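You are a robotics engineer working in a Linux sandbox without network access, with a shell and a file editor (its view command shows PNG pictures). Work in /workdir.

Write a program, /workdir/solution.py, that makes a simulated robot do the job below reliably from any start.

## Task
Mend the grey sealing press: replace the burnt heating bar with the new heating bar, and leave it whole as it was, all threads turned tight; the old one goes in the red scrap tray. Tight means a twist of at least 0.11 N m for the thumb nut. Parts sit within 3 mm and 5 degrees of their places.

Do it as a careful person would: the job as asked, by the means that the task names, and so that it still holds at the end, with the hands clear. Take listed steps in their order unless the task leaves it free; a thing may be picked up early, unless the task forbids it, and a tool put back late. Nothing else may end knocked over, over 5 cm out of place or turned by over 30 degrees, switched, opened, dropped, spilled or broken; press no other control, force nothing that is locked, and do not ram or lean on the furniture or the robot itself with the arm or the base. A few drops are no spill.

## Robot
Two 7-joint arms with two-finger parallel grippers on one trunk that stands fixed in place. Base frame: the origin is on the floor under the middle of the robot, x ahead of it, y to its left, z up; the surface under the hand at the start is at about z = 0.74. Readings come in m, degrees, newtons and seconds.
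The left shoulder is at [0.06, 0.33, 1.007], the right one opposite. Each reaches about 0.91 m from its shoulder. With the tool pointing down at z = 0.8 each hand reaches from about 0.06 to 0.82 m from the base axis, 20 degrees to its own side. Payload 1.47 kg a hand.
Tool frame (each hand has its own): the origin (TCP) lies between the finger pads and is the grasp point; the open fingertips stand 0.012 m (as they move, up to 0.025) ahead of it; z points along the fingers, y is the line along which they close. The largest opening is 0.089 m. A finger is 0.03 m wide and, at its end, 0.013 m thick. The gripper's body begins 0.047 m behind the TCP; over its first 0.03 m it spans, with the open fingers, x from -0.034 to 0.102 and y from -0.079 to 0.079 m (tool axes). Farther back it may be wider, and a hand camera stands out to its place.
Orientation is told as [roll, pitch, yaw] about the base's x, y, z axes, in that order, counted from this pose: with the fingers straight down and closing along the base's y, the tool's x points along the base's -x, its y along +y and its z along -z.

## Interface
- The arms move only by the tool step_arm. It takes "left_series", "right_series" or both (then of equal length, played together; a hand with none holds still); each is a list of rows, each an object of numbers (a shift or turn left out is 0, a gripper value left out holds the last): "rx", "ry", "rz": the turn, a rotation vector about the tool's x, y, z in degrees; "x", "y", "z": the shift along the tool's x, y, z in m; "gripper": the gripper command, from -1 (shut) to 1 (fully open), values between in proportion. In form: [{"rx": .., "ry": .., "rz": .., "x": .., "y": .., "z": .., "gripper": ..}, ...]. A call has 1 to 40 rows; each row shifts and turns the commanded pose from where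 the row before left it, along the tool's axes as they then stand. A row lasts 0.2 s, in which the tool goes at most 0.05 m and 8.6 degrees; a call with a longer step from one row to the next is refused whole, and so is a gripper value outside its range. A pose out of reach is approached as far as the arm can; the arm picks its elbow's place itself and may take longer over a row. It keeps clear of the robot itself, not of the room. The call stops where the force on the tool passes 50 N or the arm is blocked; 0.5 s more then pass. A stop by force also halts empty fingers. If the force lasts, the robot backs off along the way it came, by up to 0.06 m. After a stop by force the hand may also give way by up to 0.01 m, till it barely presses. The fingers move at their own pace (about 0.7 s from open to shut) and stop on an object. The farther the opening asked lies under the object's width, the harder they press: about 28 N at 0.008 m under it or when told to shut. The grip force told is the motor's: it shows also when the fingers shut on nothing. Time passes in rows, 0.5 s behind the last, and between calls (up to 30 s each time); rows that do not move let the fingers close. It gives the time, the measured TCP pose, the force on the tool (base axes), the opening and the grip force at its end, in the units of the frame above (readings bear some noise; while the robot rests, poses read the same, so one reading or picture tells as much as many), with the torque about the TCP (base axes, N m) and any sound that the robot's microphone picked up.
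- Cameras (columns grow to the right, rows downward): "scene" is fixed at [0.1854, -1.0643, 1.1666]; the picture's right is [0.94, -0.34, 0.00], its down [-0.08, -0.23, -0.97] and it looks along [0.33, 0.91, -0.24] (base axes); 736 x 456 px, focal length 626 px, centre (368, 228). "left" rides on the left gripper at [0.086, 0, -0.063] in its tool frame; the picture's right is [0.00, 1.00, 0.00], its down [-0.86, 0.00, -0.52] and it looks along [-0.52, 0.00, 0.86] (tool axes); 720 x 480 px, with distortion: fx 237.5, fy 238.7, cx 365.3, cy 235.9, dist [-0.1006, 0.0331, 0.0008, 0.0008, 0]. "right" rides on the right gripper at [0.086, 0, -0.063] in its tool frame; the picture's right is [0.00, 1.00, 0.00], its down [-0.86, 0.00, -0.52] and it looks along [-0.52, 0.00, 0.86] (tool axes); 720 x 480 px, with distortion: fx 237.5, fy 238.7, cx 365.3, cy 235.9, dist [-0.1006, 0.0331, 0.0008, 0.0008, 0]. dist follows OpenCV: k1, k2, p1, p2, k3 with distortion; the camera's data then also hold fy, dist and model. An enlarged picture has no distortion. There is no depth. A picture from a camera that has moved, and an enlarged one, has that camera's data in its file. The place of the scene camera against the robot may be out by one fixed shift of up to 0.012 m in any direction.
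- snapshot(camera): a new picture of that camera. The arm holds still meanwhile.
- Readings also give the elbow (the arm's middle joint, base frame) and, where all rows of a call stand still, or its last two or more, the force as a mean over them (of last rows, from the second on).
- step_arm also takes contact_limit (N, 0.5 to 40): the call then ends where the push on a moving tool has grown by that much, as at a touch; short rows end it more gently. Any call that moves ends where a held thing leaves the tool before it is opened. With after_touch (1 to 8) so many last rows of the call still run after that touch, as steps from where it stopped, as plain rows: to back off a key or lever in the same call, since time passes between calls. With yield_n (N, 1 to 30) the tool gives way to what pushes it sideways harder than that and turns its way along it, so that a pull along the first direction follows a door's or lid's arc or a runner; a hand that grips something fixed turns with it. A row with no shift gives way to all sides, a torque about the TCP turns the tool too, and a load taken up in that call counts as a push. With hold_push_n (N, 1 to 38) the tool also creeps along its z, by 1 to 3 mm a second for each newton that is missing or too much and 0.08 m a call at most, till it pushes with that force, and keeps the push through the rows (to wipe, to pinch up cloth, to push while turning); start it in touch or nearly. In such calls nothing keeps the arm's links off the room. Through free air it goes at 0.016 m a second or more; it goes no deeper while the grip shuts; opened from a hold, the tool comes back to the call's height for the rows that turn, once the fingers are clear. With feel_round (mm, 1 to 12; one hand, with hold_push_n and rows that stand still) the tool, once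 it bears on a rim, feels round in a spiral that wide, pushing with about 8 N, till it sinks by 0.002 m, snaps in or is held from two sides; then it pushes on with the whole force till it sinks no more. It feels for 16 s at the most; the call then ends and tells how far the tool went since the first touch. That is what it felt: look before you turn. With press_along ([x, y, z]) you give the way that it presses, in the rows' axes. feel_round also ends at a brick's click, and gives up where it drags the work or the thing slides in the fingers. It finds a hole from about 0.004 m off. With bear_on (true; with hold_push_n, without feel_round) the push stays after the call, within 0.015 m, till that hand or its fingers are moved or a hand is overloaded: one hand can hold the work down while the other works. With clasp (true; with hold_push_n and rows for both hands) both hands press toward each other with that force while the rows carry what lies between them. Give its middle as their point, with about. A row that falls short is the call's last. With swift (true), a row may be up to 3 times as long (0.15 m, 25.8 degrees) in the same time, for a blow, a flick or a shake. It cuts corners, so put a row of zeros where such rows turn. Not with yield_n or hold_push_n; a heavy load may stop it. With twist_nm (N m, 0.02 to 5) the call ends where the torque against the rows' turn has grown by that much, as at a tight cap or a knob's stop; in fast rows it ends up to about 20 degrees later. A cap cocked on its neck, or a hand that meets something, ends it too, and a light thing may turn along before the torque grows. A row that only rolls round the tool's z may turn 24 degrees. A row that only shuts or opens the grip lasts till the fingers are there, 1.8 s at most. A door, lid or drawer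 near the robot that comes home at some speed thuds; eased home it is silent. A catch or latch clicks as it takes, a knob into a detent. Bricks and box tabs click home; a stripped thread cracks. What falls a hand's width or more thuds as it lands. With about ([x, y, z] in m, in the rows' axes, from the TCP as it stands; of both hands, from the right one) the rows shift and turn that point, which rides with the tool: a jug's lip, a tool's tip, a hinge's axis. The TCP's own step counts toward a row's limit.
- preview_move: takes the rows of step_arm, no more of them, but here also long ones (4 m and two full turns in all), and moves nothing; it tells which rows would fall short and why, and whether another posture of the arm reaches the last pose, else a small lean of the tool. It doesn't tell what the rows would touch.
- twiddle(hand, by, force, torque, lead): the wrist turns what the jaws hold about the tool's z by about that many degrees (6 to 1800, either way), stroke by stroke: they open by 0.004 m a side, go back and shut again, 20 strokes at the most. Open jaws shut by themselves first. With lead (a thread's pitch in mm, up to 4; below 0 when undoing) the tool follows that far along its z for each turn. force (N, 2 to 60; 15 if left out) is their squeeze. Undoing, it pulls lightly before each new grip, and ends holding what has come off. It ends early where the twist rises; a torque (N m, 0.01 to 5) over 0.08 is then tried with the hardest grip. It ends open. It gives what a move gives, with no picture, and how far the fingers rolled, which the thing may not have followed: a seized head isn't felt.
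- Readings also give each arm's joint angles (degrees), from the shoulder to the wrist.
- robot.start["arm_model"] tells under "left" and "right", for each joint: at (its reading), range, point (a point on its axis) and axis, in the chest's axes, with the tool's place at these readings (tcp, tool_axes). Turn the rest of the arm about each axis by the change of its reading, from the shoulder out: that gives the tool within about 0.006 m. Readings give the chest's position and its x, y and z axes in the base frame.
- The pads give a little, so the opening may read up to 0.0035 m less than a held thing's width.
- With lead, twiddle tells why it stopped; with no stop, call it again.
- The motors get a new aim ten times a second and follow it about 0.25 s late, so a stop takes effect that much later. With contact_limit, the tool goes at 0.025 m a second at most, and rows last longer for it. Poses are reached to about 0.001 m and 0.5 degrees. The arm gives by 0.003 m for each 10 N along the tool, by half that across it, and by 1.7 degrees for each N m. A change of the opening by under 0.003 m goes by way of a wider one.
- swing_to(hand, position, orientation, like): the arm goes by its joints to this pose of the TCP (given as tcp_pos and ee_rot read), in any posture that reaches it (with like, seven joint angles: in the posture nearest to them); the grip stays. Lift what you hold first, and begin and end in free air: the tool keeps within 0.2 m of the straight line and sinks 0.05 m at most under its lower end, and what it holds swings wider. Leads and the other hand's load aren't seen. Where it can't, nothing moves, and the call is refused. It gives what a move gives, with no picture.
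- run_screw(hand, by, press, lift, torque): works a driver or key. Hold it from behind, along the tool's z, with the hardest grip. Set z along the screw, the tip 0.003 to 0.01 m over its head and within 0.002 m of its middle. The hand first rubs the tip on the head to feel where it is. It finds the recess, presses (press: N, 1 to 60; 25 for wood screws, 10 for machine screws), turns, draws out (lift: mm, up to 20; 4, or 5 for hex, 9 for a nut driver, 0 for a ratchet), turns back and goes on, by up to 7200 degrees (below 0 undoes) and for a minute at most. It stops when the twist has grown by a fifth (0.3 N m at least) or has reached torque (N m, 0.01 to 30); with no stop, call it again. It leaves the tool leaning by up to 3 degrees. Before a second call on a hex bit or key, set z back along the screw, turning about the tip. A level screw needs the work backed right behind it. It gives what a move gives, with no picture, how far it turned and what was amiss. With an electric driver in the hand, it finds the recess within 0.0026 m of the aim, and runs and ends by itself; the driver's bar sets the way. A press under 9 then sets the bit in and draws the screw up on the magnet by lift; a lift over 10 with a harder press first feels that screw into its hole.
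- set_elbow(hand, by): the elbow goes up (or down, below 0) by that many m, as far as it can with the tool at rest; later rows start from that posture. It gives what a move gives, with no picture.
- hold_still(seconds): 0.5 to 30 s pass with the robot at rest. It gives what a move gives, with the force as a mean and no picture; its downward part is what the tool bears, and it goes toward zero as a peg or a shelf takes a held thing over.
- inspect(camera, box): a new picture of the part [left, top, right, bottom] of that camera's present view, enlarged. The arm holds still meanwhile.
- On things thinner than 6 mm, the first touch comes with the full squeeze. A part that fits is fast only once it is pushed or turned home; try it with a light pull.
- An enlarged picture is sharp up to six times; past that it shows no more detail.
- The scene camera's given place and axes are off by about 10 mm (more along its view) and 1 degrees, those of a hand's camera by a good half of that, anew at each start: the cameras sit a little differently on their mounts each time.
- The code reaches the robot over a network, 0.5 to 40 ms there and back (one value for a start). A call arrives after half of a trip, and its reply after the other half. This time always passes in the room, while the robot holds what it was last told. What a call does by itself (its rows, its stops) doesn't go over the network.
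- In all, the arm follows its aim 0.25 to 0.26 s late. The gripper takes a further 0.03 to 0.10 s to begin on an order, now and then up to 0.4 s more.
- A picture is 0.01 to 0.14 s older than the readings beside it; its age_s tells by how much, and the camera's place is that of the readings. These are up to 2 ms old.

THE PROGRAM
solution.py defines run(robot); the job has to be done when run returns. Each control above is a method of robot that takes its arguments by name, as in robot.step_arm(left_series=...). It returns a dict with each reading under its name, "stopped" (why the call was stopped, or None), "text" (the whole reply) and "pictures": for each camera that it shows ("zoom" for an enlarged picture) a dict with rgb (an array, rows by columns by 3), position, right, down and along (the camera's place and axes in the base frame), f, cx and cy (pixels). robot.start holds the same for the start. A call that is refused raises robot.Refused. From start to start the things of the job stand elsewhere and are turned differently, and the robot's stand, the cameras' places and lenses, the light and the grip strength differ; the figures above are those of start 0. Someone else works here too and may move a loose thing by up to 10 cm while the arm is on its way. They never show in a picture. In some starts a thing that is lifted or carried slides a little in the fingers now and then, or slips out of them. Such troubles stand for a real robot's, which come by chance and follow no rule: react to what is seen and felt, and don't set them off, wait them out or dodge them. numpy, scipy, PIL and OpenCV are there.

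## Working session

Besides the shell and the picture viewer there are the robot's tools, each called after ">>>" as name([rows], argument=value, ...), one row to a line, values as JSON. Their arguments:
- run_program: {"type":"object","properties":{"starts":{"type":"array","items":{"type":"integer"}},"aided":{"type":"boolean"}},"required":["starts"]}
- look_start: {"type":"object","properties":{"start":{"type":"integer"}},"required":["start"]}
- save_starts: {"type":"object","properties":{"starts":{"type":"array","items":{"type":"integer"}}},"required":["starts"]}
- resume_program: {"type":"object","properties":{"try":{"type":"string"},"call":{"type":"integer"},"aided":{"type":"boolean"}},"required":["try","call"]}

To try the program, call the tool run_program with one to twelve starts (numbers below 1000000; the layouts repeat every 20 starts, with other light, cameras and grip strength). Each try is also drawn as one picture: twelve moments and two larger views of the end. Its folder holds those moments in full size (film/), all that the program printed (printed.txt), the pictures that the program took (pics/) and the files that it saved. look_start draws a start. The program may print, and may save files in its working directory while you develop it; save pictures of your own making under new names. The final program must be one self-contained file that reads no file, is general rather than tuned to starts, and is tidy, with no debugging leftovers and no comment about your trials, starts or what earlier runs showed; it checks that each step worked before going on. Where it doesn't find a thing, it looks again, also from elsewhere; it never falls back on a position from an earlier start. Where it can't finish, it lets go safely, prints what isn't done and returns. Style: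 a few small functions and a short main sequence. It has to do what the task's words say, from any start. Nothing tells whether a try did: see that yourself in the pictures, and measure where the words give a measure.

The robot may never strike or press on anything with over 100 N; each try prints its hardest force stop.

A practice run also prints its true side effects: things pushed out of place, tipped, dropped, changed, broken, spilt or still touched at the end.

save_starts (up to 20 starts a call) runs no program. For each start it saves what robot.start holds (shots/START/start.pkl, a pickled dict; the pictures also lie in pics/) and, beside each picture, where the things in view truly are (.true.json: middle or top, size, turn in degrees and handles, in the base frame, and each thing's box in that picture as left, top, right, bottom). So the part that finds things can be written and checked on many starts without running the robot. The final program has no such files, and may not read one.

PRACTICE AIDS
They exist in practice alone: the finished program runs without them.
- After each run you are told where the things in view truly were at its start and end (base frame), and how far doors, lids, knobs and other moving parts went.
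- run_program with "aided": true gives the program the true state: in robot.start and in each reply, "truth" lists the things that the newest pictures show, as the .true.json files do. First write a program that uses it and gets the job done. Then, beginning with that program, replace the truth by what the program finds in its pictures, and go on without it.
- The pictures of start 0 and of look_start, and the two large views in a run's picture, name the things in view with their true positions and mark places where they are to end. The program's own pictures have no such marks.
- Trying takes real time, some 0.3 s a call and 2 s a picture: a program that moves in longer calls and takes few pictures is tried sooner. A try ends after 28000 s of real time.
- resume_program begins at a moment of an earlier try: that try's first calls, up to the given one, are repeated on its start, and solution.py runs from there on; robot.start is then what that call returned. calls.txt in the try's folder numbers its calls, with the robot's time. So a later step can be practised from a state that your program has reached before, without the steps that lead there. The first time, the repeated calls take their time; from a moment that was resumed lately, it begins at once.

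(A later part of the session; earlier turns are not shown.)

```bash
cd /workdir; cat > solution.py <<'E'
def run(robot):
    for box in ([440,60,700,330],[460,70,580,190],[560,90,690,230],[430,150,560,260],[360,170,570,360],[370,180,450,260],[480,240,560,320],[280,230,400,310]):
        r=robot.inspect(camera='scene',box=box)
        print(r['text'][:300], r['pictures'].keys(), r['pictures']['zoom']['rgb'].shape)
    print({k:v for k,v in r['pictures']['zoom'].items() if k!='rgb'})
E
```

```text
(no output)
```

>>> run_program(starts=[3])

```text
start 3: the program ran to its end; ended at 0 s after 8 calls; force stops 0; side effects: none; picture: runs/002_start3/film.png
truly, at the start (base frame, m): grey press body middle [0.615, -0.041, 0.789], turned -88.0 degrees; new heating bar middle [0.474, 0.069, 0.756], turned -62.0 degrees; cloth cover middle [0.619, -0.061, 0.798], turned -88.0 degrees; press arm middle [0.619, -0.046, 0.827], turned -88.0 degrees; thumb nut middle [0.616, 0.055, 0.803], turned -88.0 degrees; thumb nut middle [0.623, -0.177, 0.803], turned -88.0 degrees; scrap tray top [0.442, -0.162, 0.744], turned -59.0 degrees; yellow sample cone middle [0.387, 0.315, 0.806], turned -90.0 degrees; blue sample cone middle [0.463, 0.315, 0.806], turned -90.0 degrees; card rest middle [0.474, 0.069, 0.746], turned -62.0 degrees; red scrap tray middle [0.442, -0.162, 0.751], turned -59.0 degrees; red sample cone middle [0.539, 0.315, 0.806], turned -90.0 degrees; cone carrier middle [0.501, 0.315, 0.782], turned -90.0 degrees; green sample cone middle [0.615, 0.315, 0.806], turned -90.0 degrees
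truly, at the end (base frame, m): grey press body middle [0.615, -0.041, 0.789], turned -88.0 degrees; new heating bar middle [0.474, 0.069, 0.756], turned -62.0 degrees; cloth cover middle [0.619, -0.061, 0.798], turned -88.0 degrees; press arm middle [0.619, -0.046, 0.827], turned -88.0 degrees; thumb nut middle [0.616, 0.055, 0.803], turned -88.0 degrees; thumb nut middle [0.623, -0.177, 0.803], turned -88.0 degrees; scrap tray top [0.442, -0.162, 0.744], turned -59.0 degrees; yellow sample cone middle [0.387, 0.315, 0.806], turned -90.0 degrees; blue sample cone middle [0.463, 0.315, 0.806], turned -90.0 degrees; card rest middle [0.474, 0.069, 0.746], turned -62.0 degrees; red scrap tray middle [0.442, -0.162, 0.751], turned -59.0 degrees; red sample cone middle [0.539, 0.315, 0.806], turned -90.0 degrees; cone carrier middle [0.501, 0.315, 0.782], turned -90.0 degrees; green sample cone middle [0.615, 0.315, 0.806], turned -90.0 degrees
1.69 times; it has an f, cx and cy of its own dict_keys(['zoom']) (456, 736, 3)
3.80 times; it has an f, cx and cy of its own dict_keys(['zoom']) (456, 736, 3)
3.26 times; it has an f, cx and cy of its own dict_keys(['zoom']) (456, 736, 3)
4.15 times; it has an f, cx and cy of its own dict_keys(['zoom']) (456, 736, 3)
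2.40 times; it has an f, cx and cy of its own dict_keys(['zoom']) (456, 736, 3)
5.70 times; it has an f, cx and cy of its own dict_keys(['zoom']) (456, 736, 3)
5.70 times; it has an f, cx and cy of its own dict_keys(['zoom']) (456, 736, 3)
5.70 times; it has an f, cx and cy of its own dict_keys(['zoom']) (456, 736, 3)
{'position': array([ 0.1281, -0.6497,  1.3145]), 'right': array([ 0.8713, -0.4908,  0.    ]), 'down': array([-0.2525, -0.4482, -0.8575]), 'along': array([ 0.4209,  0.7471, -0.5144]), 'f': 3570.6, 'cx': 527.6, 'cy': -11.4, 'age_s': 0.071}
```

```bash
cd /workdir; ls -R runs/002_start3 | head -50; cat runs/002_start3/calls.txt; cat > mont.py <<'E'
import sys
from PIL import Image
out,cols=sys.argv[1],int(sys.argv[2]); fs=sys.argv[3:]
ims=[Image.open(f).convert('RGB') for f in fs]
w=max(i.width for i in ims);h=max(i.height for i in ims)
W=Image.new('RGB',(w*cols,h*((len(ims)+cols-1)//cols)))
for k,i in enumerate(ims): W.paste(i,((k%cols)*w,(k//cols)*h))
W.save(out)
E
python3 mont.py m.png 2 runs/002_start3/pics/*zoom*.png
```

```text
runs/002_start3:
calls.txt
film
film.png
pics
printed.txt
solution.py

runs/002_start3/film:
00_0s.png
01_0s.png
02_0s.png
03_0s.png
04_0s.png
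05_0s.png
06_0s.png
07_0s.png
08_0s.png
09_0s.png
10_0s.png
11_0s.png

runs/002_start3/pics:
000_left.json
000_left.png
000_right.json
000_right.png
000_scene.json
000_scene.png
001_zoom.json
001_zoom.png
002_zoom.json
002_zoom.png
003_zoom.json
003_zoom.png
004_zoom.json
004_zoom.png
005_zoom.json
005_zoom.png
006_zoom.json
006_zoom.png
007_zoom.json
007_zoom.png
008_zoom.json
008_zoom.png
1 0.1 s inspect
2 0.1 s inspect
3 0.1 s inspect
4 0.1 s inspect
5 0.2 s inspect
6 0.2 s inspect
7 0.2 s inspect
8 0.2 s inspect
```

View /workdir/m.png

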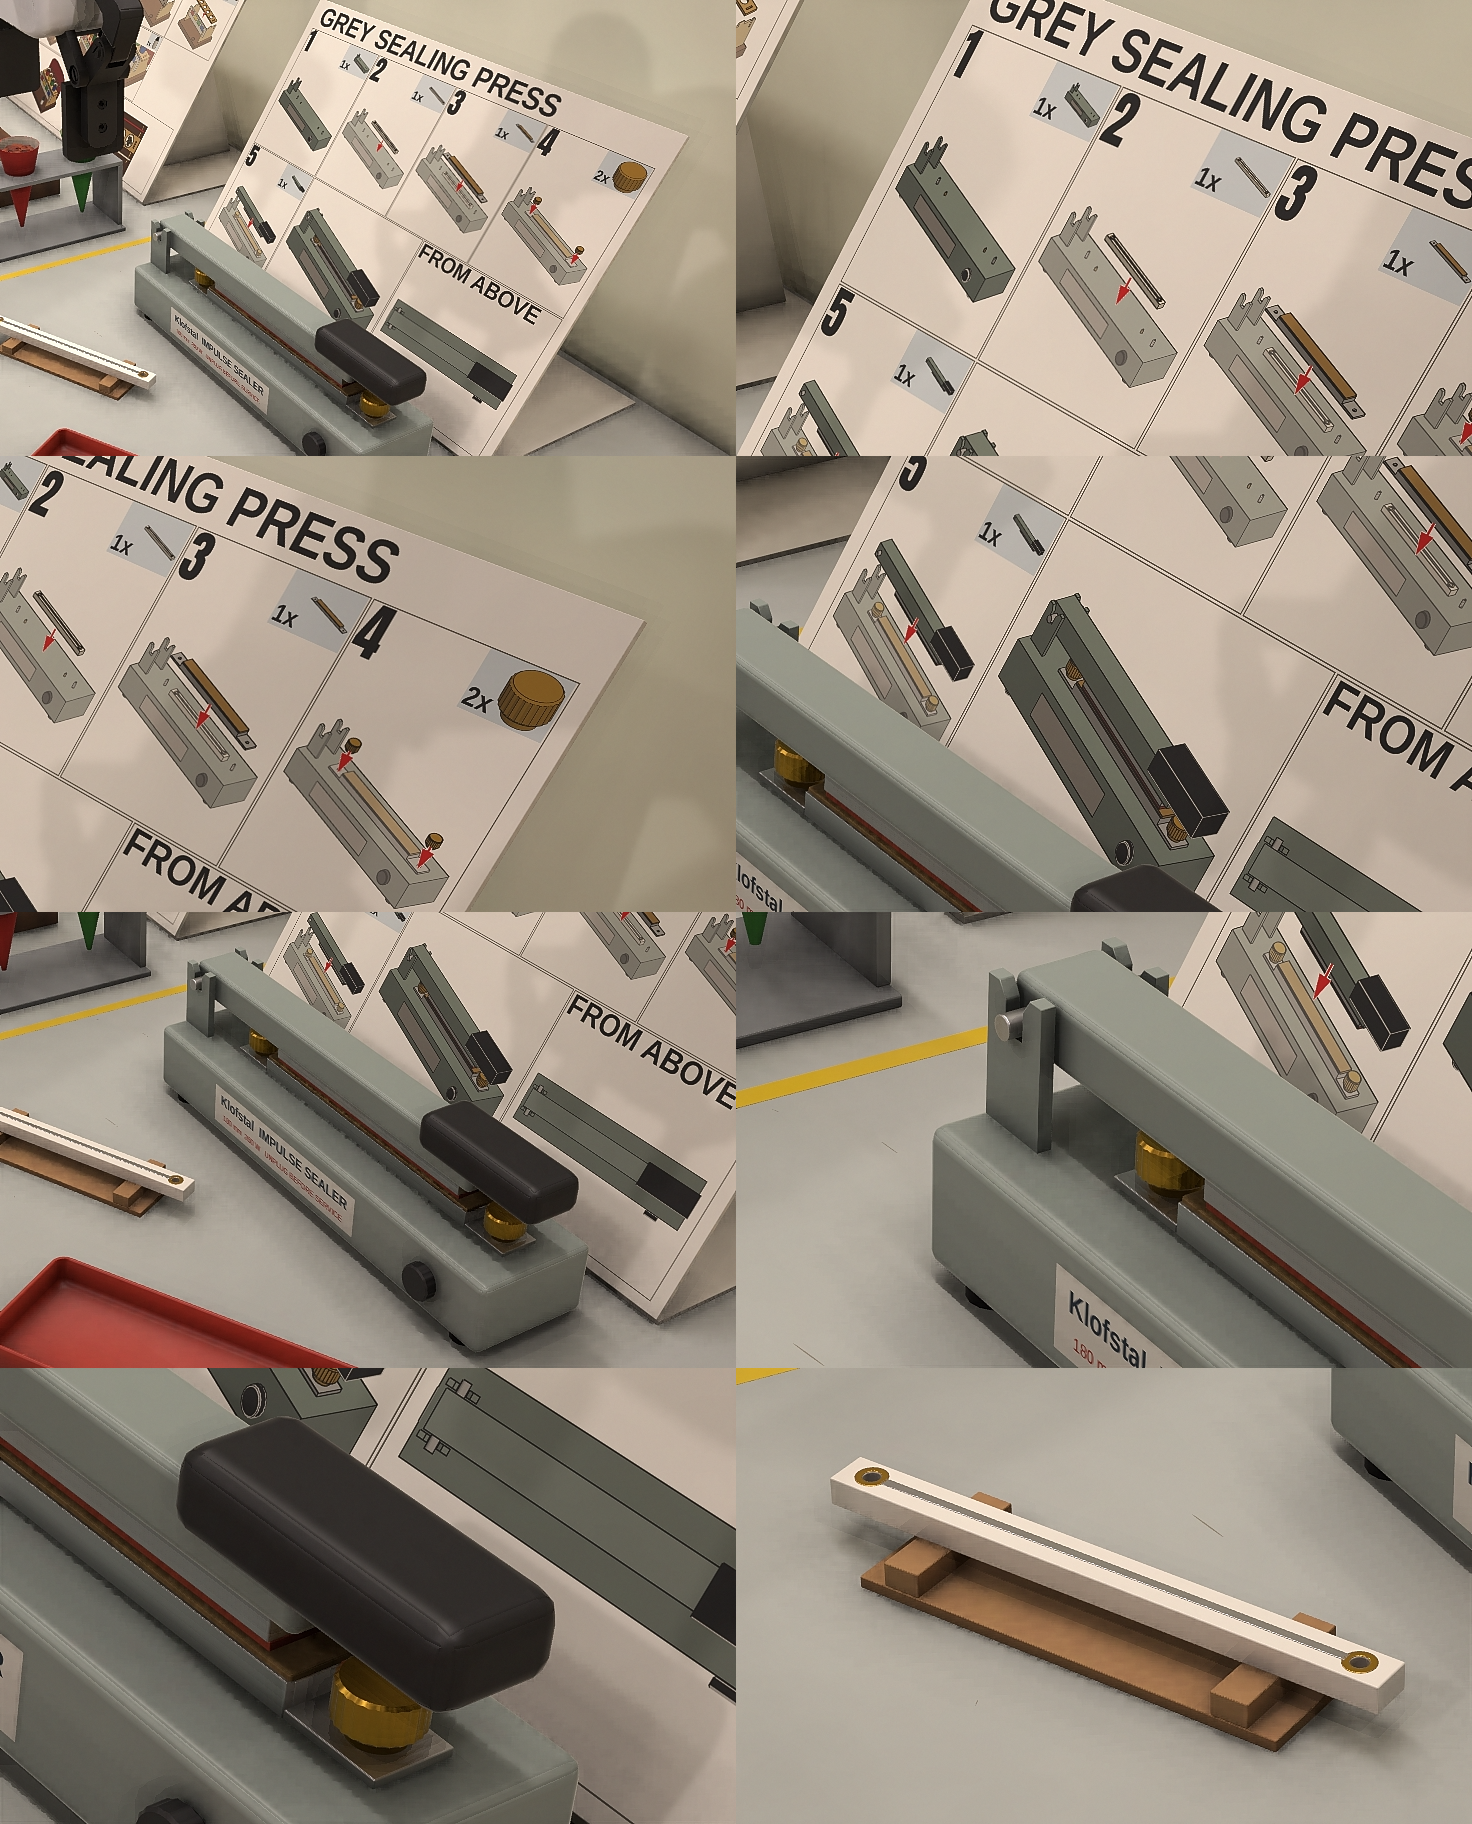

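```bash
mkdir -p /workdir/dev; cd /workdir/dev; cat > xlib.py <<'E'
import numpy as np, cv2, pickle, time
from scipy.spatial.transform import Rotation as Rot
np.set_printoptions(precision=4, suppress=True, linewidth=160)
R0=np.diag([-1.,1.,-1.])
def rpy(r,p,y): return Rot.from_euler('xyz',[r,p,y],degrees=True).as_matrix()@R0
def down(y): return rpy(0,0,y)
class W:
    n=0
class Hand:
    def __init__(s,robot,side):
        s.robot=robot; s.side=side; W.last=robot.start; W.truth={}; s.note(robot.start)
    def note(s,r):
        W.last=r
        if r.get('truth'): W.truth=r['truth']
        return r
    def get(s,k): return np.array(W.last[s.side+'_'+k])
    @property
    def p(s): return s.get('tcp_pos')
    @property
    def R(s): return rpy(*s.get('ee_rot'))
    def say(s,tag=''):
        print(f"#{W.n} {tag} t={W.last['time_s']} {s.side} p={s.p} r={s.get('ee_rot')} F={s.get('contact_force')} T={s.get('torque')} w={s.get('gripper_width')} g={s.get('grip_force')} stop={W.last['stopped']}", {k:v for k,v in W.last.items() if 'sound' in k or 'heard' in k} or '')
    def call(s,name,**k):
        W.n+=1
        r=getattr(s.robot,name)(**k)
        if s.side+'_tcp_pos' in r: s.note(r)
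        return r
    def rows(s,p,R,step=0.04,turn=8.0):
        p0,Ra=s.p,s.R
        rv=Rot.from_matrix(Ra.T@R).as_rotvec(degrees=True)
        n=int(max(1,np.ceil(np.linalg.norm(p-p0)/step),np.ceil(np.linalg.norm(rv)/turn)))
        out=[]
        for i in range(n):
            Ri=Ra@Rot.from_rotvec(rv*i/n,degrees=True).as_matrix()
            d=Ri.T@(p-p0)/n
            out.append(dict(zip(['x','y','z','rx','ry','rz'],map(float,[*d,*(rv/n)]))))
        return out
    def play(s,rows,**k):
        return s.call('step_arm',**{s.side+'_series':rows},**k)
    def go(s,p,R=None,step=0.04,grip=None,**k):
        rows=s.rows(np.array(p,float),s.R if R is None else R,step)
        if grip is not None: rows[0]['gripper']=grip/0.089*2-1
        for i in range(0,len(rows),40):
            r=s.play(rows[i:i+40],**k)
        return r
    def grip(s,w): return s.play([{'gripper':w/0.089*2-1}])
    def still(s,t=0.5): return s.call('hold_still',seconds=t)
    def snap(s,cam=None): 
        r=s.call('snapshot',camera=cam or s.side); return r
    def zoom(s,box,cam=None): return s.call('inspect',camera=cam or s.side,box=[int(b) for b in box])
    def zoom_at(s,P,mag,pic):
        d=np.array(P)-pic['position']; z=d@pic['along']; x=d@pic['right']/z; y=d@pic['down']/z
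        H,Wd=pic['rgb'].shape[:2]
        if 'dist' in pic:
            r2=x*x+y*y; k=1+pic['dist'][0]*r2+pic['dist'][1]*r2*r2; x*=k;y*=k
        u=pic['cx']+pic['f']*x; v=pic['cy']+pic['f']*y
        w,h=Wd/mag/2,H/mag/2
        u=np.clip(u,w,Wd-w); v=np.clip(v,h,H-h)
        return s.zoom([u-w,v-h,u+w,v+h],cam=None if 'dist' in pic else 'scene')
def things(t):
    if isinstance(t,dict): t=t.get('things',t)
    return t
E
cat > e1.py <<'E'
def run(robot):
    R=Hand(robot,'right'); L=Hand(robot,'left')
    print(type(robot.start['truth']), str(robot.start['truth'])[:300])
    th=-88; u=np.array([np.cos(np.radians(th)),np.sin(np.radians(th)),0]); c=np.array([0.6194,-0.061,0])
    Z=np.array([0,0,1.])
    r=L.go([0.35,0.35,1.08]); print(r['text']); print(r.keys(), r['pictures'].keys())
    R.go(c+Z*0.95,down(th)); R.say('above')
    R.still(); R.say('still')
    R.go(c+Z*0.95,down(th)); R.say('corr')
    r=R.snap(); print(r['text'], r.keys()); 
    R.go(c+Z*0.828,down(th),grip=0.06); R.say('down')
    R.snap()
    R.grip(0); R.say('grip'); R.still(1); R.say()
    R.snap()
    R.go(c+Z*0.838,step=0.002,contact_limit=15); R.say('lift'); R.still(1); R.say()
    R.go(c+Z*0.87,step=0.004,contact_limit=15); R.say('lift'); R.still(1); R.say()
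    R.snap()
    R.zoom([360,150,570,340],'scene')
    R.go(c+Z*0.92); R.say()
    R.zoom([360,130,570,340],'scene')
    R.go([0.365,0.03,0.92],down(-90)); R.say()
    R.go([0.365,0.03,0.80],down(-90)); R.say()
    R.snap('scene')
    R.go([0.365,0.03,0.74],step=0.004,contact_limit=4); R.say('put'); print(W.last['text'])
    R.grip(0.06); R.say()
    R.go([0.365,0.03,0.95]); R.say()
    R.snap(); R.snap('scene')
    R.go(c+Z*0.92,down(th)); R.snap()
    R.zoom([370,180,450,260],'scene');R.zoom([480,240,560,320],'scene')
E
cat xlib.py e1.py > ../solution.py
```

```text
(no output)
```

>>> run_program(starts=[3], aided=true)

```text
start 3: the program ran to its end; ended at 31 s after 30 calls; force stops 0; side effects: none; picture: runs/003_start3/film.png
truly, at the start (base frame, m): grey press body middle [0.615, -0.041, 0.789], turned -88.0 degrees; new heating bar middle [0.474, 0.069, 0.756], turned -62.0 degrees; cloth cover middle [0.619, -0.061, 0.798], turned -88.0 degrees; press arm middle [0.619, -0.046, 0.827], turned -88.0 degrees; thumb nut middle [0.616, 0.055, 0.803], turned -88.0 degrees; thumb nut middle [0.623, -0.177, 0.803], turned -88.0 degrees; scrap tray top [0.442, -0.162, 0.744], turned -59.0 degrees; yellow sample cone middle [0.387, 0.315, 0.806], turned -90.0 degrees; blue sample cone middle [0.463, 0.315, 0.806], turned -90.0 degrees; card rest middle [0.474, 0.069, 0.746], turned -62.0 degrees; red scrap tray middle [0.442, -0.162, 0.751], turned -59.0 degrees; red sample cone middle [0.539, 0.315, 0.806], turned -90.0 degrees; cone carrier middle [0.501, 0.315, 0.782], turned -90.0 degrees; green sample cone middle [0.615, 0.315, 0.806], turned -90.0 degrees
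truly, at the end (base frame, m): grey press body middle [0.615, -0.041, 0.789], turned -88.0 degrees; new heating bar middle [0.474, 0.069, 0.756], turned -62.0 degrees; cloth cover middle [0.619, -0.061, 0.798], turned -88.0 degrees; press arm middle [0.37, 0.047, 0.767], turned -93.0 degrees; thumb nut middle [0.616, 0.055, 0.803], turned -88.0 degrees; thumb nut middle [0.623, -0.177, 0.803], turned -88.0 degrees; scrap tray top [0.442, -0.162, 0.744], turned -59.0 degrees; leaflet middle [0.785, -0.02, 0.873], turned -88.0 degrees; yellow sample cone middle [0.387, 0.315, 0.806], turned -90.0 degrees; card rest middle [0.474, 0.069, 0.746], turned -62.0 degrees; red scrap tray middle [0.442, -0.162, 0.751], turned -59.0 degrees; blue sample cone middle [0.463, 0.315, 0.806], turned -90.0 degrees; red sample cone middle [0.539, 0.315, 0.806], turned -90.0 degrees; toothpick pot middle [0.376, 0.47, 0.769], turned -90.0 degrees; cone carrier middle [0.501, 0.315, 0.782], turned -90.0 degrees; green sample cone middle [0.615, 0.315, 0.806], turned -90.0 degrees
8.4] F=[ 1.3 -0.1 -0.5] T=[ 0.03 -0.02  0.01] w=0.0308 g=27.9 stop=None 
#11 lift t=14.7 right p=[ 0.6206 -0.0601  0.8368] r=[  0.   -0.1 -88.4] F=[ 0.2  0.3 -1.4] T=[-0.01  0.01  0.  ] w=0.0308 g=27.8 stop=None 
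#12  t=16.2 right p=[ 0.62   -0.0607  0.8372] r=[  0.   -0.1 -88.4] F=[-0.1  0.  -2.1] T=[-0.04  0.03  0.02] w=0.0308 g=27.8 stop=None 
#13 lift t=18.5 right p=[ 0.6204 -0.0608  0.871 ] r=[  0.   -0.1 -88.4] F=[-0.2 -0.4 -2.4] T=[ 0.03 -0.01 -0.01] w=0.0308 g=27.8 stop=None 
#14  t=20.1 right p=[ 0.6205 -0.0609  0.8707] r=[  0.   -0.1 -88.4] F=[ 0.1  0.8 -2.5] T=[0.01 0.03 0.03] w=0.0308 g=27.5 stop=None 
#17  t=21.0 right p=[ 0.6178 -0.0605  0.9185] r=[  0.   -0.1 -88.4] F=[ 0.8  0.1 -3.2] T=[ 0.02 -0.01  0.  ] w=0.0308 g=27.9 stop=None 
#19  t=23.0 right p=[0.3663 0.0259 0.9208] r=[ -0.1  -0.2 -89.9] F=[ 0.4 -0.3 -2.5] T=[0.04 0.03 0.01] w=0.0308 g=27.4 stop=None 
#20  t=24.4 right p=[0.3661 0.0311 0.7996] r=[  0.2  -0.1 -89.9] F=[-0.3  0.2 -3.1] T=[0.   0.02 0.  ] w=0.0308 g=28.1 stop=None 
#22 put t=26.3 right p=[0.3647 0.0316 0.7806] r=[  0.1  -0.2 -89.9] F=[ 0.   0.1 -2.1] T=[ 0.   -0.01 -0.03] w=0.0308 g=27.8 stop=stopped in row 7 (right hand): the force on the tool changed by as much as was asked; the commanded pose now lies on the row's line, as far along as the tool got 
time_s: 26.3
left_tcp_pos: [0.3509, 0.3487, 1.0794]
left_ee_rot: [0.0, 0.0, 0.0]
left_contact_force: [0.0, 0.6, 0.3]
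left_torque: [0.03, 0.02, 0.01]
left_gripper_width: 0.0886
left_grip_force: 0.1
left_joint angles: [37.1, -42.7, -26.7, 129.8, -17.8, 89.7, -163.0]
left_elbow: [-0.0554, 0.4523, 1.254]
right_tcp_pos: [0.3647, 0.0316, 0.7806]
right_ee_rot: [0.1, -0.2, -89.9]
right_contact_force: [0.0, 0.1, -2.1]
right_torque: [0.0, -0.01, -0.03]
right_gripper_width: 0.0308
right_grip_force: 27.8
right_joint angles: [73.2, 20.0, -23.1, 127.5, 13.2, 34.7, -49.6]
right_elbow: [0.1238, -0.1975, 1.2672]
right joints allow a turn about the tool's z of: [260.0, -180.0]
chest position: [0.0, 0.0, 1.007]
chest axes: [[1.0, 0.0, 0.0], [0.0, 1.0, 0.0], [0.0, 0.0, 1.0]]
stopped in row 7 (right hand): the force on the tool changed by as much as was asked; the commanded pose now lies on the row's line, as far along as the tool got
#23  t=27.2 right p=[0.3639 0.0323 0.7808] r=[  0.1  -0.1 -89.9] F=[ 0.7  0.2 -0.5] T=[0.   0.01 0.02] w=0.0599 g=0.0 stop=None 
#24  t=28.7 right p=[0.3674 0.0306 0.9486] r=[  0.2  -0.1 -89.9] F=[ 0.3 -0.5  0.9] T=[ 0.01  0.03 -0.02] w=0.0599 g=0.0 stop=None
```

```bash
cd /workdir; ls runs; ls runs/003*/pics | grep png | tr '\n' ' '
```

```text
002_start3
003_start3
000_left.png 000_right.png 000_scene.png 006_right.png 008_right.png 012_right.png 018_right.png 019_zoom.png 021_zoom.png 025_scene.png 029_right.png 030_scene.png 032_right.png 033_zoom.png 034_zoom.png 
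```

```bash
cd /workdir; head -c 3800 runs/003*/printed.txt; P=runs/003_start3/pics; python3 mont.py m.png 2 $P/006_right.png $P/018_right.png $P/021_zoom.png $P/030_scene.png $P/029_right.png $P/032_right.png $P/033_zoom.png $P/034_zoom.png
```

```text
<class 'list'> [{'name': 'grey press body', 'centre': [0.615, -0.041, 0.789], 'size': [0.332, 0.088, 0.099], 'yaw': -88.0, 'tilt': 0, 'foot_top_z': [0.74, 0.839]}, {'name': 'new heating bar', 'centre': [0.474, 0.069, 0.756], 'size': [0.184, 0.014, 0.009], 'yaw': -62.0, 'tilt': 0, 'foot_top_z': [0.752, 0.761]}, {'n
time_s: 2.8
left_tcp_pos: [0.3502, 0.3489, 1.0792]
left_ee_rot: [0.0, 0.0, 0.0]
left_contact_force: [0.0, 0.2, -0.2]
left_torque: [-0.04, 0.0, 0.02]
left_gripper_width: 0.0886
left_grip_force: 0.0
left_joint angles: [37.1, -42.9, -26.7, 129.9, -17.8, 89.8, -163.0]
left_elbow: [-0.0554, 0.4523, 1.254]
right_tcp_pos: [0.3461, -0.183, 1.1088]
right_ee_rot: [0.0, 0.0, 0.0]
right_contact_force: [0.6, -0.3, 0.4]
right_torque: [-0.01, -0.04, 0.01]
right_gripper_width: 0.0887
right_grip_force: 0.1
right_joint angles: [60.0, -33.0, -22.7, 120.8, -12.1, 90.1, -139.4]
right_elbow: [0.0193, -0.444, 1.2789]
left joints allow a turn about the tool's z of: [80.0, -360.0]
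chest position: [0.0, 0.0, 1.007]
chest axes: [[1.0, 0.0, 0.0], [0.0, 1.0, 0.0], [0.0, 0.0, 1.0]]
dict_keys(['stopped', 'text', 'time_s', 'left_tcp_pos', 'left_ee_rot', 'left_contact_force', 'left_torque', 'left_gripper_width', 'left_grip_force', 'left_joint angles', 'left_elbow', 'right_tcp_pos', 'right_ee_rot', 'right_contact_force', 'right_torque', 'right_gripper_width', 'right_grip_force', 'right_joint angles', 'right_elbow', "left joints allow a turn about the tool's z of", 'chest position', 'chest axes', 'truth', 'pictures']) dict_keys([])
#2 above t=6.2 right p=[ 0.6196 -0.0598  0.9512] r=[  0.3   0.  -87.9] F=[-0.5 -0.3 -0.5] T=[ 0.02 -0.02 -0.03] w=0.0887 g=0.0 stop=None 
#3 still t=7.2 right p=[ 0.6196 -0.0599  0.9511] r=[  0.2   0.  -87.9] F=[-0.8  0.4  0.7] T=[0.   0.   0.01] w=0.0887 g=0.2 stop=None 
#4 corr t=8.7 right p=[ 0.6193 -0.0622  0.9491] r=[ -0.2   0.3 -87.9] F=[-0.1  0.2 -0.3] T=[ 0.   -0.03 -0.01] w=0.0887 g=0.1 stop=None 
taken dict_keys(['stopped', 'text', 'taken', 'truth', 'pictures'])
#6 down t=10.0 right p=[ 0.6177 -0.0615  0.8287] r=[  0.   -0.1 -88. ] F=[0.3 0.3 0.3] T=[ 0.01  0.01 -0.01] w=0.06 g=0.1 stop=None 
#8 grip t=11.7 right p=[ 0.6175 -0.0615  0.8284] r=[  0.   -0.1 -88.4] F=[ 0.2 -0.9  0.1] T=[ 0.01 -0.02  0.01] w=0.0308 g=27.6 stop=None 
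#9  t=13.2 right p=[ 0.6175 -0.0615  0.8284] r=[  0.   -0.1 -88.4] F=[ 1.3 -0.1 -0.5] T=[ 0.03 -0.02  0.01] w=0.0308 g=27.9 stop=None 
#11 lift t=14.7 right p=[ 0.6206 -0.0601  0.8368] r=[  0.   -0.1 -88.4] F=[ 0.2  0.3 -1.4] T=[-0.01  0.01  0.  ] w=0.0308 g=27.8 stop=None 
#12  t=16.2 right p=[ 0.62   -0.0607  0.8372] r=[  0.   -0.1 -88.4] F=[-0.1  0.  -2.1] T=[-0.04  0.03  0.02] w=0.0308 g=27.8 stop=None 
#13 lift t=18.5 right p=[ 0.6204 -0.0608  0.871 ] r=[  0.   -0.1 -88.4] F=[-0.2 -0.4 -2.4] T=[ 0.03 -0.01 -0.01] w=0.0308 g=27.8 stop=None 
#14  t=20.1 right p=[ 0.6205 -0.0609  0.8707] r=[  0.   -0.1 -88.4] F=[ 0.1  0.8 -2.5] T=[0.01 0.03 0.03] w=0.0308 g=27.5 stop=None 
#17  t=21.0 right p=[ 0.6178 -0.0605  0.9185] r=[  0.   -0.1 -88.4] F=[ 0.8  0.1 -3.2] T=[ 0.02 -0.01  0.  ] w=0.0308 g=27.9 stop=None 
#19  t=23.0 right p=[0.3663 0.0259 0.9208] r=[ -0.1  -0.2 -89.9] F=[ 0.4 -0.3 -2.5] T=[0.04 0.03 0.01] w=0.0308 g=27.4 stop=None 
#20  t=24.4 right p=[0.3661 0.0311 0.7996] r=[  0.2  -0.1 -89.9] F=[-0.3  0.2 -3.1] T=[0.   0.02 0.  ] w=0.0308 g=28.1 stop=None 
#22 put t=26.3 right p=[0.3647 0.0316 0.7806] r=[  0.1  -0.2 -89.9] F=[ 0.   0.1 -2.1] T=[ 0.   -0.01 -0.03] w=0.0308 g=27.8 stop=stopped in row 7 (right hand): the force on the tool changed by as much as was asked; the commanded pose now lies on the row's line, as far along as the tool got 
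time_s: 26.3
left_tcp_pos: [0.3509, 0.3487, 1.0794]
left_ee_rot: [0.0, 0.0, 0.0]
left_contact_force: [0.0, 0.6, 0.3]
left_torque: [0.03, 0.02, 0.
```

View /workdir/m.png

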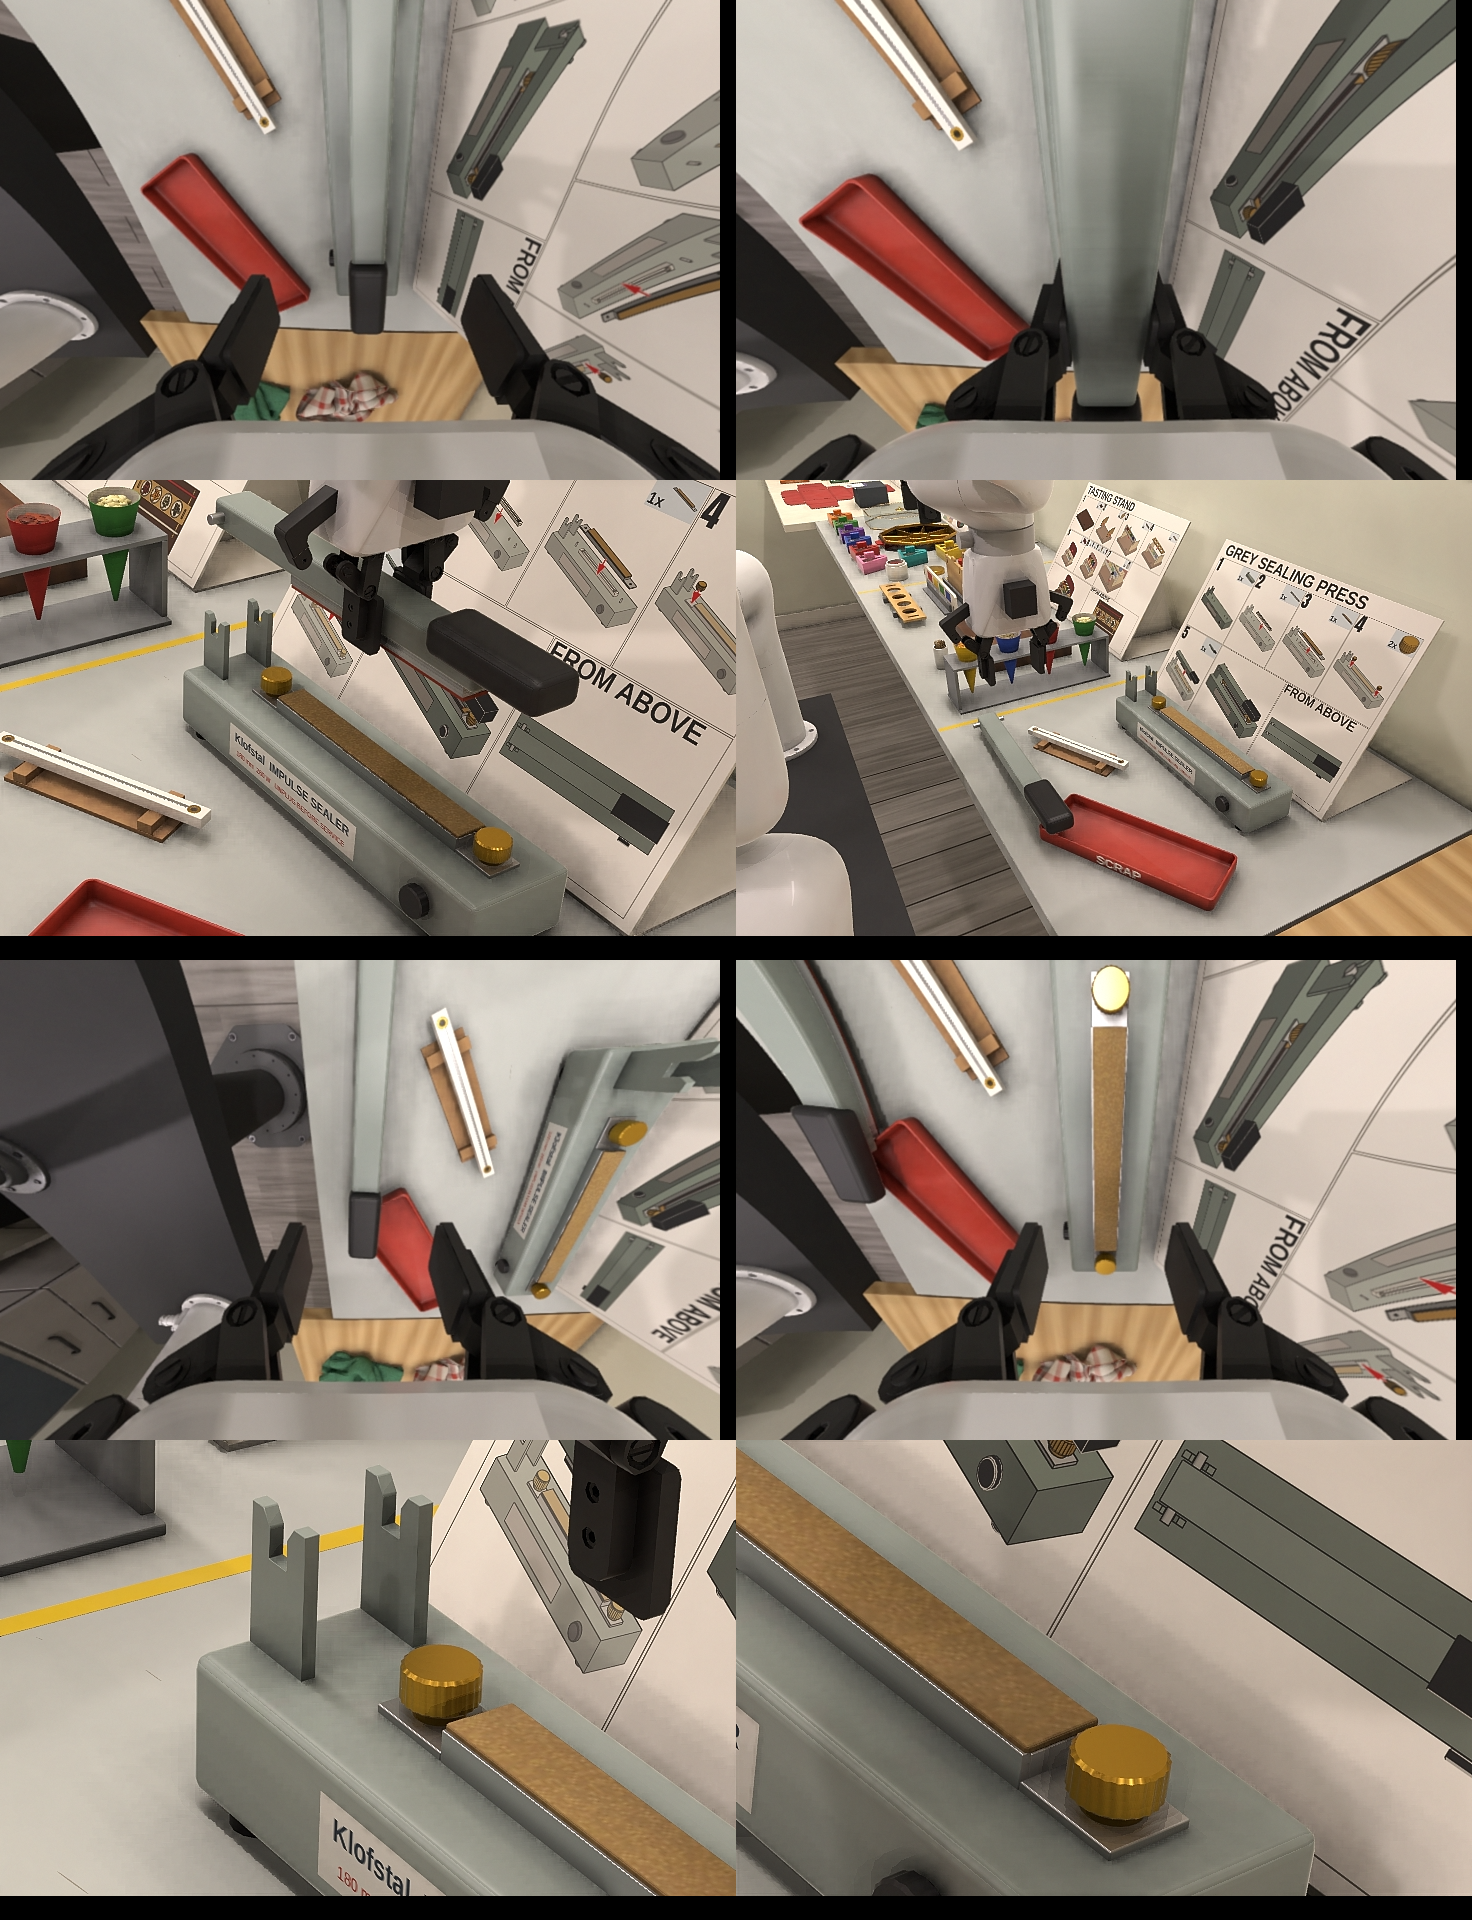

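```bash
cd /workdir/dev; cat > vlib.py <<'E'
import numpy as np, cv2, pickle, json, glob
from PIL import Image
np.set_printoptions(precision=4, suppress=True, linewidth=160)
def loadpic(path):
    d=json.load(open(path[:-4]+'.json')); d={k:(np.array(v) if isinstance(v,list) else v) for k,v in d.items()}
    d['rgb']=np.array(Image.open(path).convert('RGB')); return d
def project(pic,P):
    d=np.asarray(P)-pic['position']; z=d@pic['along']; zz=np.maximum(z,1e-6); x=d@pic['right']/zz; y=d@pic['down']/zz
    ok=z>0.01
    if 'dist' in pic:
        k1,k2,p1,p2,k3=pic['dist']; r2=x*x+y*y; k=1+k1*r2+k2*r2*r2; ok=ok&(r2<5)
        x,y=x*k+2*p1*x*y+p2*(r2+2*x*x), y*k+p1*(r2+2*y*y)+2*p2*x*y
    return np.stack([np.where(ok,pic['cx']+pic['f']*x,-1e4),np.where(ok,pic['cy']+pic.get('fy',pic['f'])*y,-1e4)],-1)
def ortho(pic,z,x0,x1,y0,y1,res):
    xs=np.arange(x1,x0,-res); ys=np.arange(y1,y0,-res)
    X,Y=np.meshgrid(xs,ys,indexing='ij'); uv=project(pic,np.stack([X,Y,np.full_like(X,z)],-1)).astype(np.float32)
    return cv2.remap(pic['rgb'],uv[...,0],uv[...,1],cv2.INTER_LINEAR)
E
cat > o1.py <<'E'
from vlib import *
ims=[]
for s in range(20):
    st=pickle.load(open(f'../shots/{s}/start.pkl','rb'))
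    a=ortho(st['pictures']['left'],0.74,0.25,0.8,-0.5,0.5,0.002); b=ortho(st['pictures']['right'],0.74,0.25,0.8,-0.5,0.5,0.002)
    a=a/np.percentile(a,90)*200; b=b/np.percentile(b,90)*200
    a[:,250:]=b[:,250:]; a=np.clip(a,0,255).astype(np.uint8)
    for x in (0.3,0.4,0.5,0.6,0.7):
        for y in np.arange(-0.4,0.5,0.1): cv2.circle(a,(int((0.5-y)/0.002),int((0.8-x)/0.002)),1,(0,255,255),-1)
    cv2.putText(a,str(s),(5,20),0,0.7,(255,255,0),2); ims.append(a)
Image.fromarray(np.vstack([np.hstack(ims[i*4:i*4+4]) for i in range(5)])).save('../m.png')
E
python3 o1.py
```

```text
(no output)
```

View /workdir/m.png

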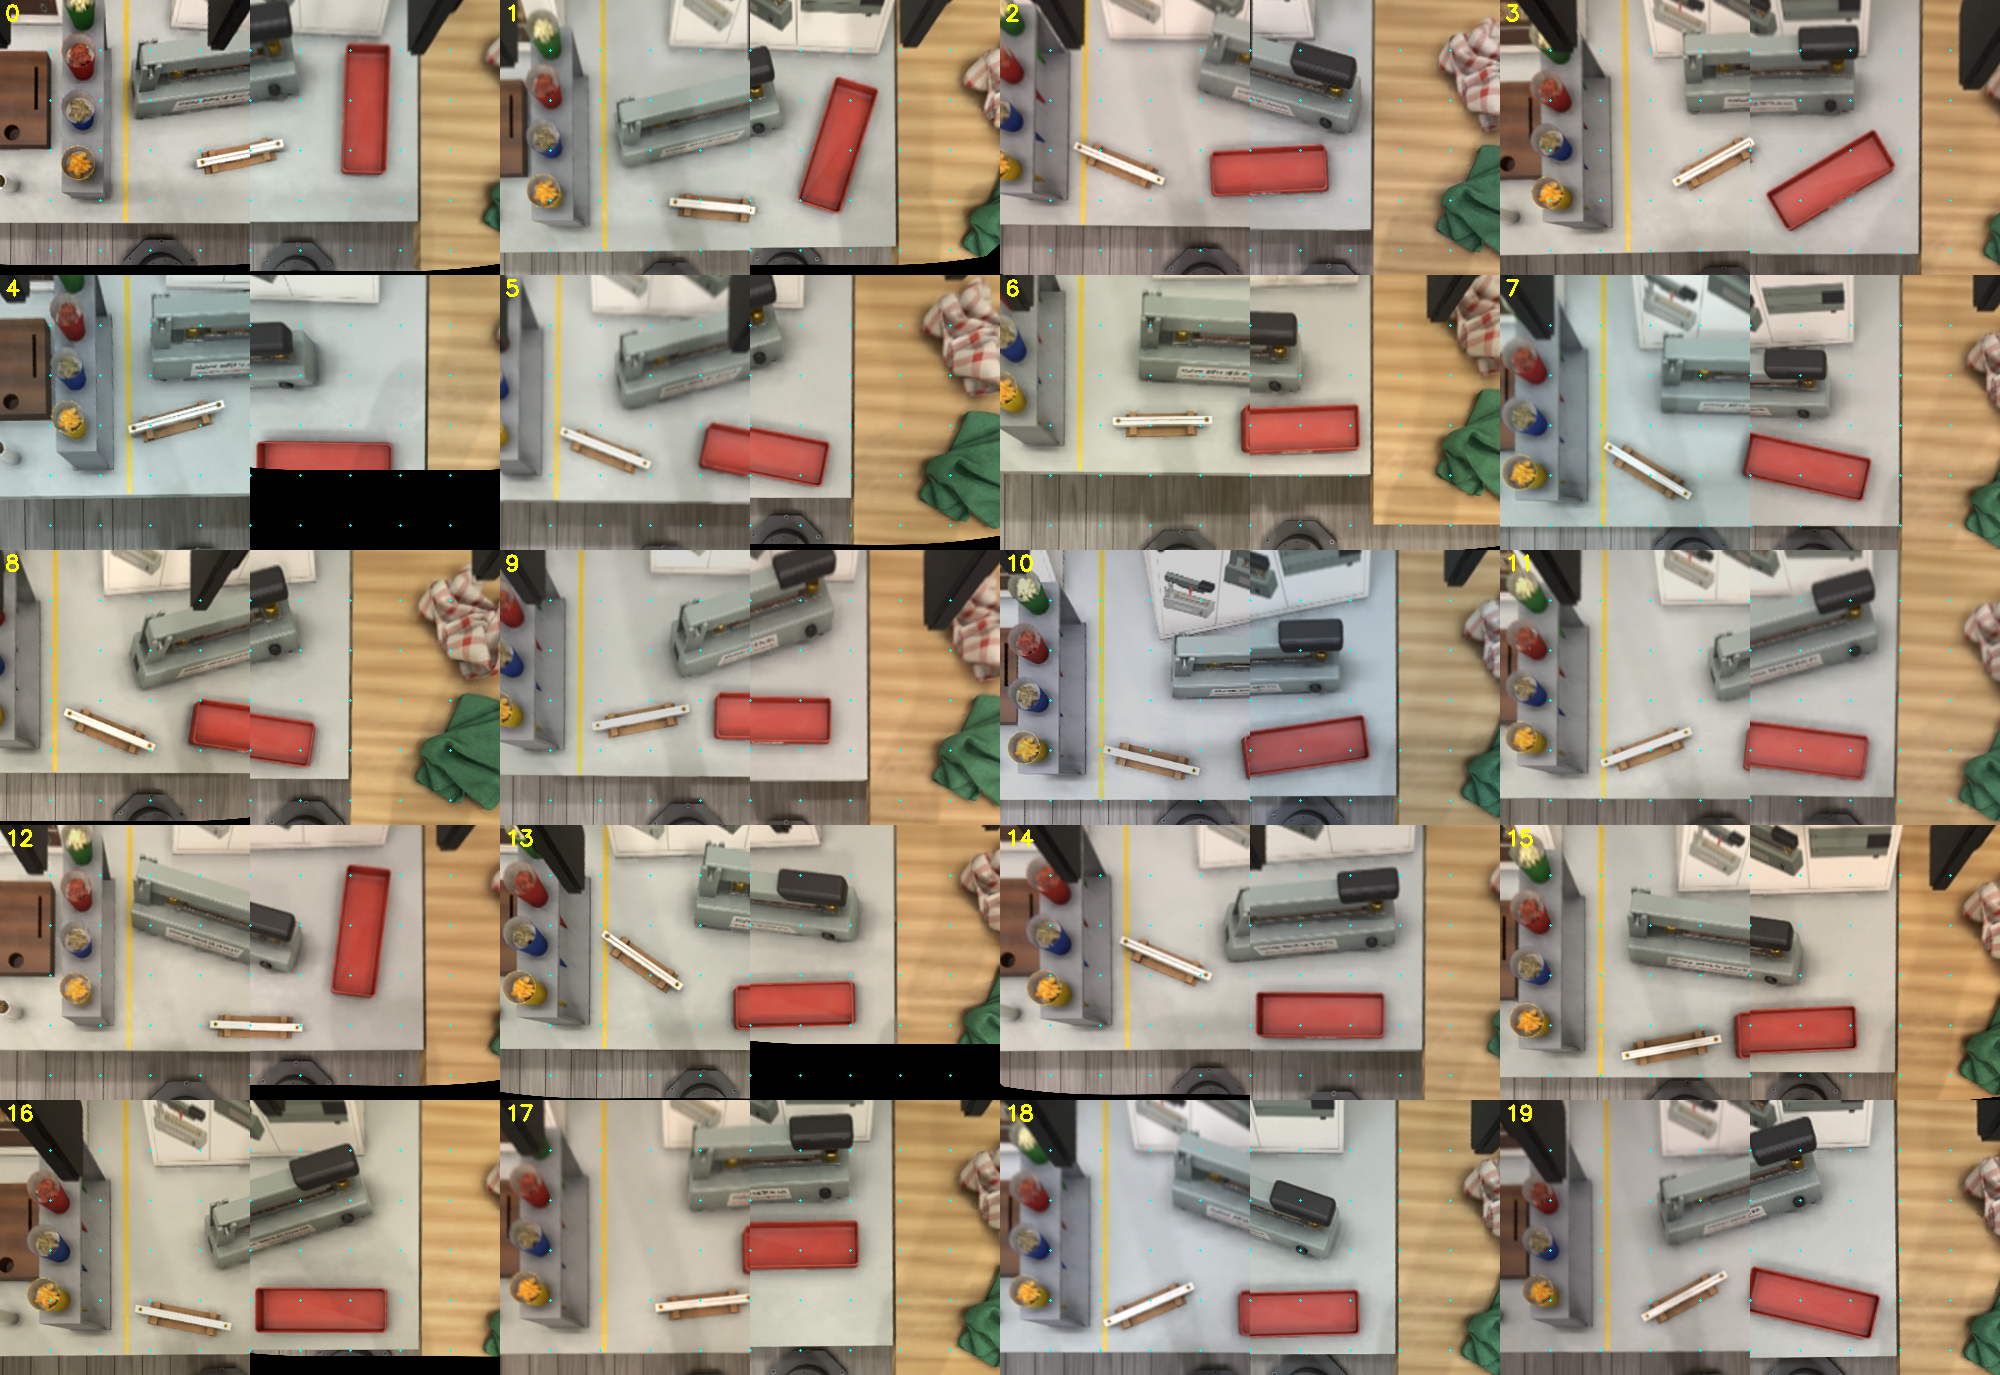

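```bash
cd /workdir/dev; cat > e2.py <<'E'
def run(robot):
    R=Hand(robot,'right'); L=Hand(robot,'left')
    L.go([0.35,0.40,1.08])
    R.go([0.62,-0.06,0.92],down(-90)); R.say('start')
    for ax in 'xyz':
        for d in (0.0005,-0.0005):
            out=[]
            for i in range(7):
                p0=R.p; R.play([{ax:d}]); out.append(np.round((R.p-p0)*1000,1).tolist())
            print(ax,d,out, R.get('ee_rot'))
    for d in (0.2,-0.2):
        out=[]
        for i in range(6):
            R.play([{'rz':d}]); out.append(R.get('ee_rot').tolist())
        print('rz',d,out)
    R.say()
    for i in range(3): R.play([{}]); R.say('zero')
    R.play([{'z':0.02}]);R.say('down')
    R.play([{'z':-0.02}]);R.say('up')
    R.play([{'z':0.002}]*10);R.say('down')
    R.play([{'z':-0.002}]*10);R.say('up')
    R.play([{'x':0.02}]);R.say('x')
    R.play([{'x':-0.02}]);R.say('-x')
    R.play([{'y':0.02}]);R.say('y')
    R.play([{'y':-0.02}]);R.say('-y')
    for P in ([0.62,0.05,0.83],[0.62,0.09,0.83],[0.62,0.12,0.83],[0.62,0.15,0.83],[0.62,0.09,0.92],[0.62,0.09,0.78]):
        r=R.call('preview_move',right_series=R.rows(np.array(P),down(-80))); print(P,r['text'][:400], list(r.keys()))
E
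cat xlib.py e2.py > ../solution.py
```

```text
(no output)
```

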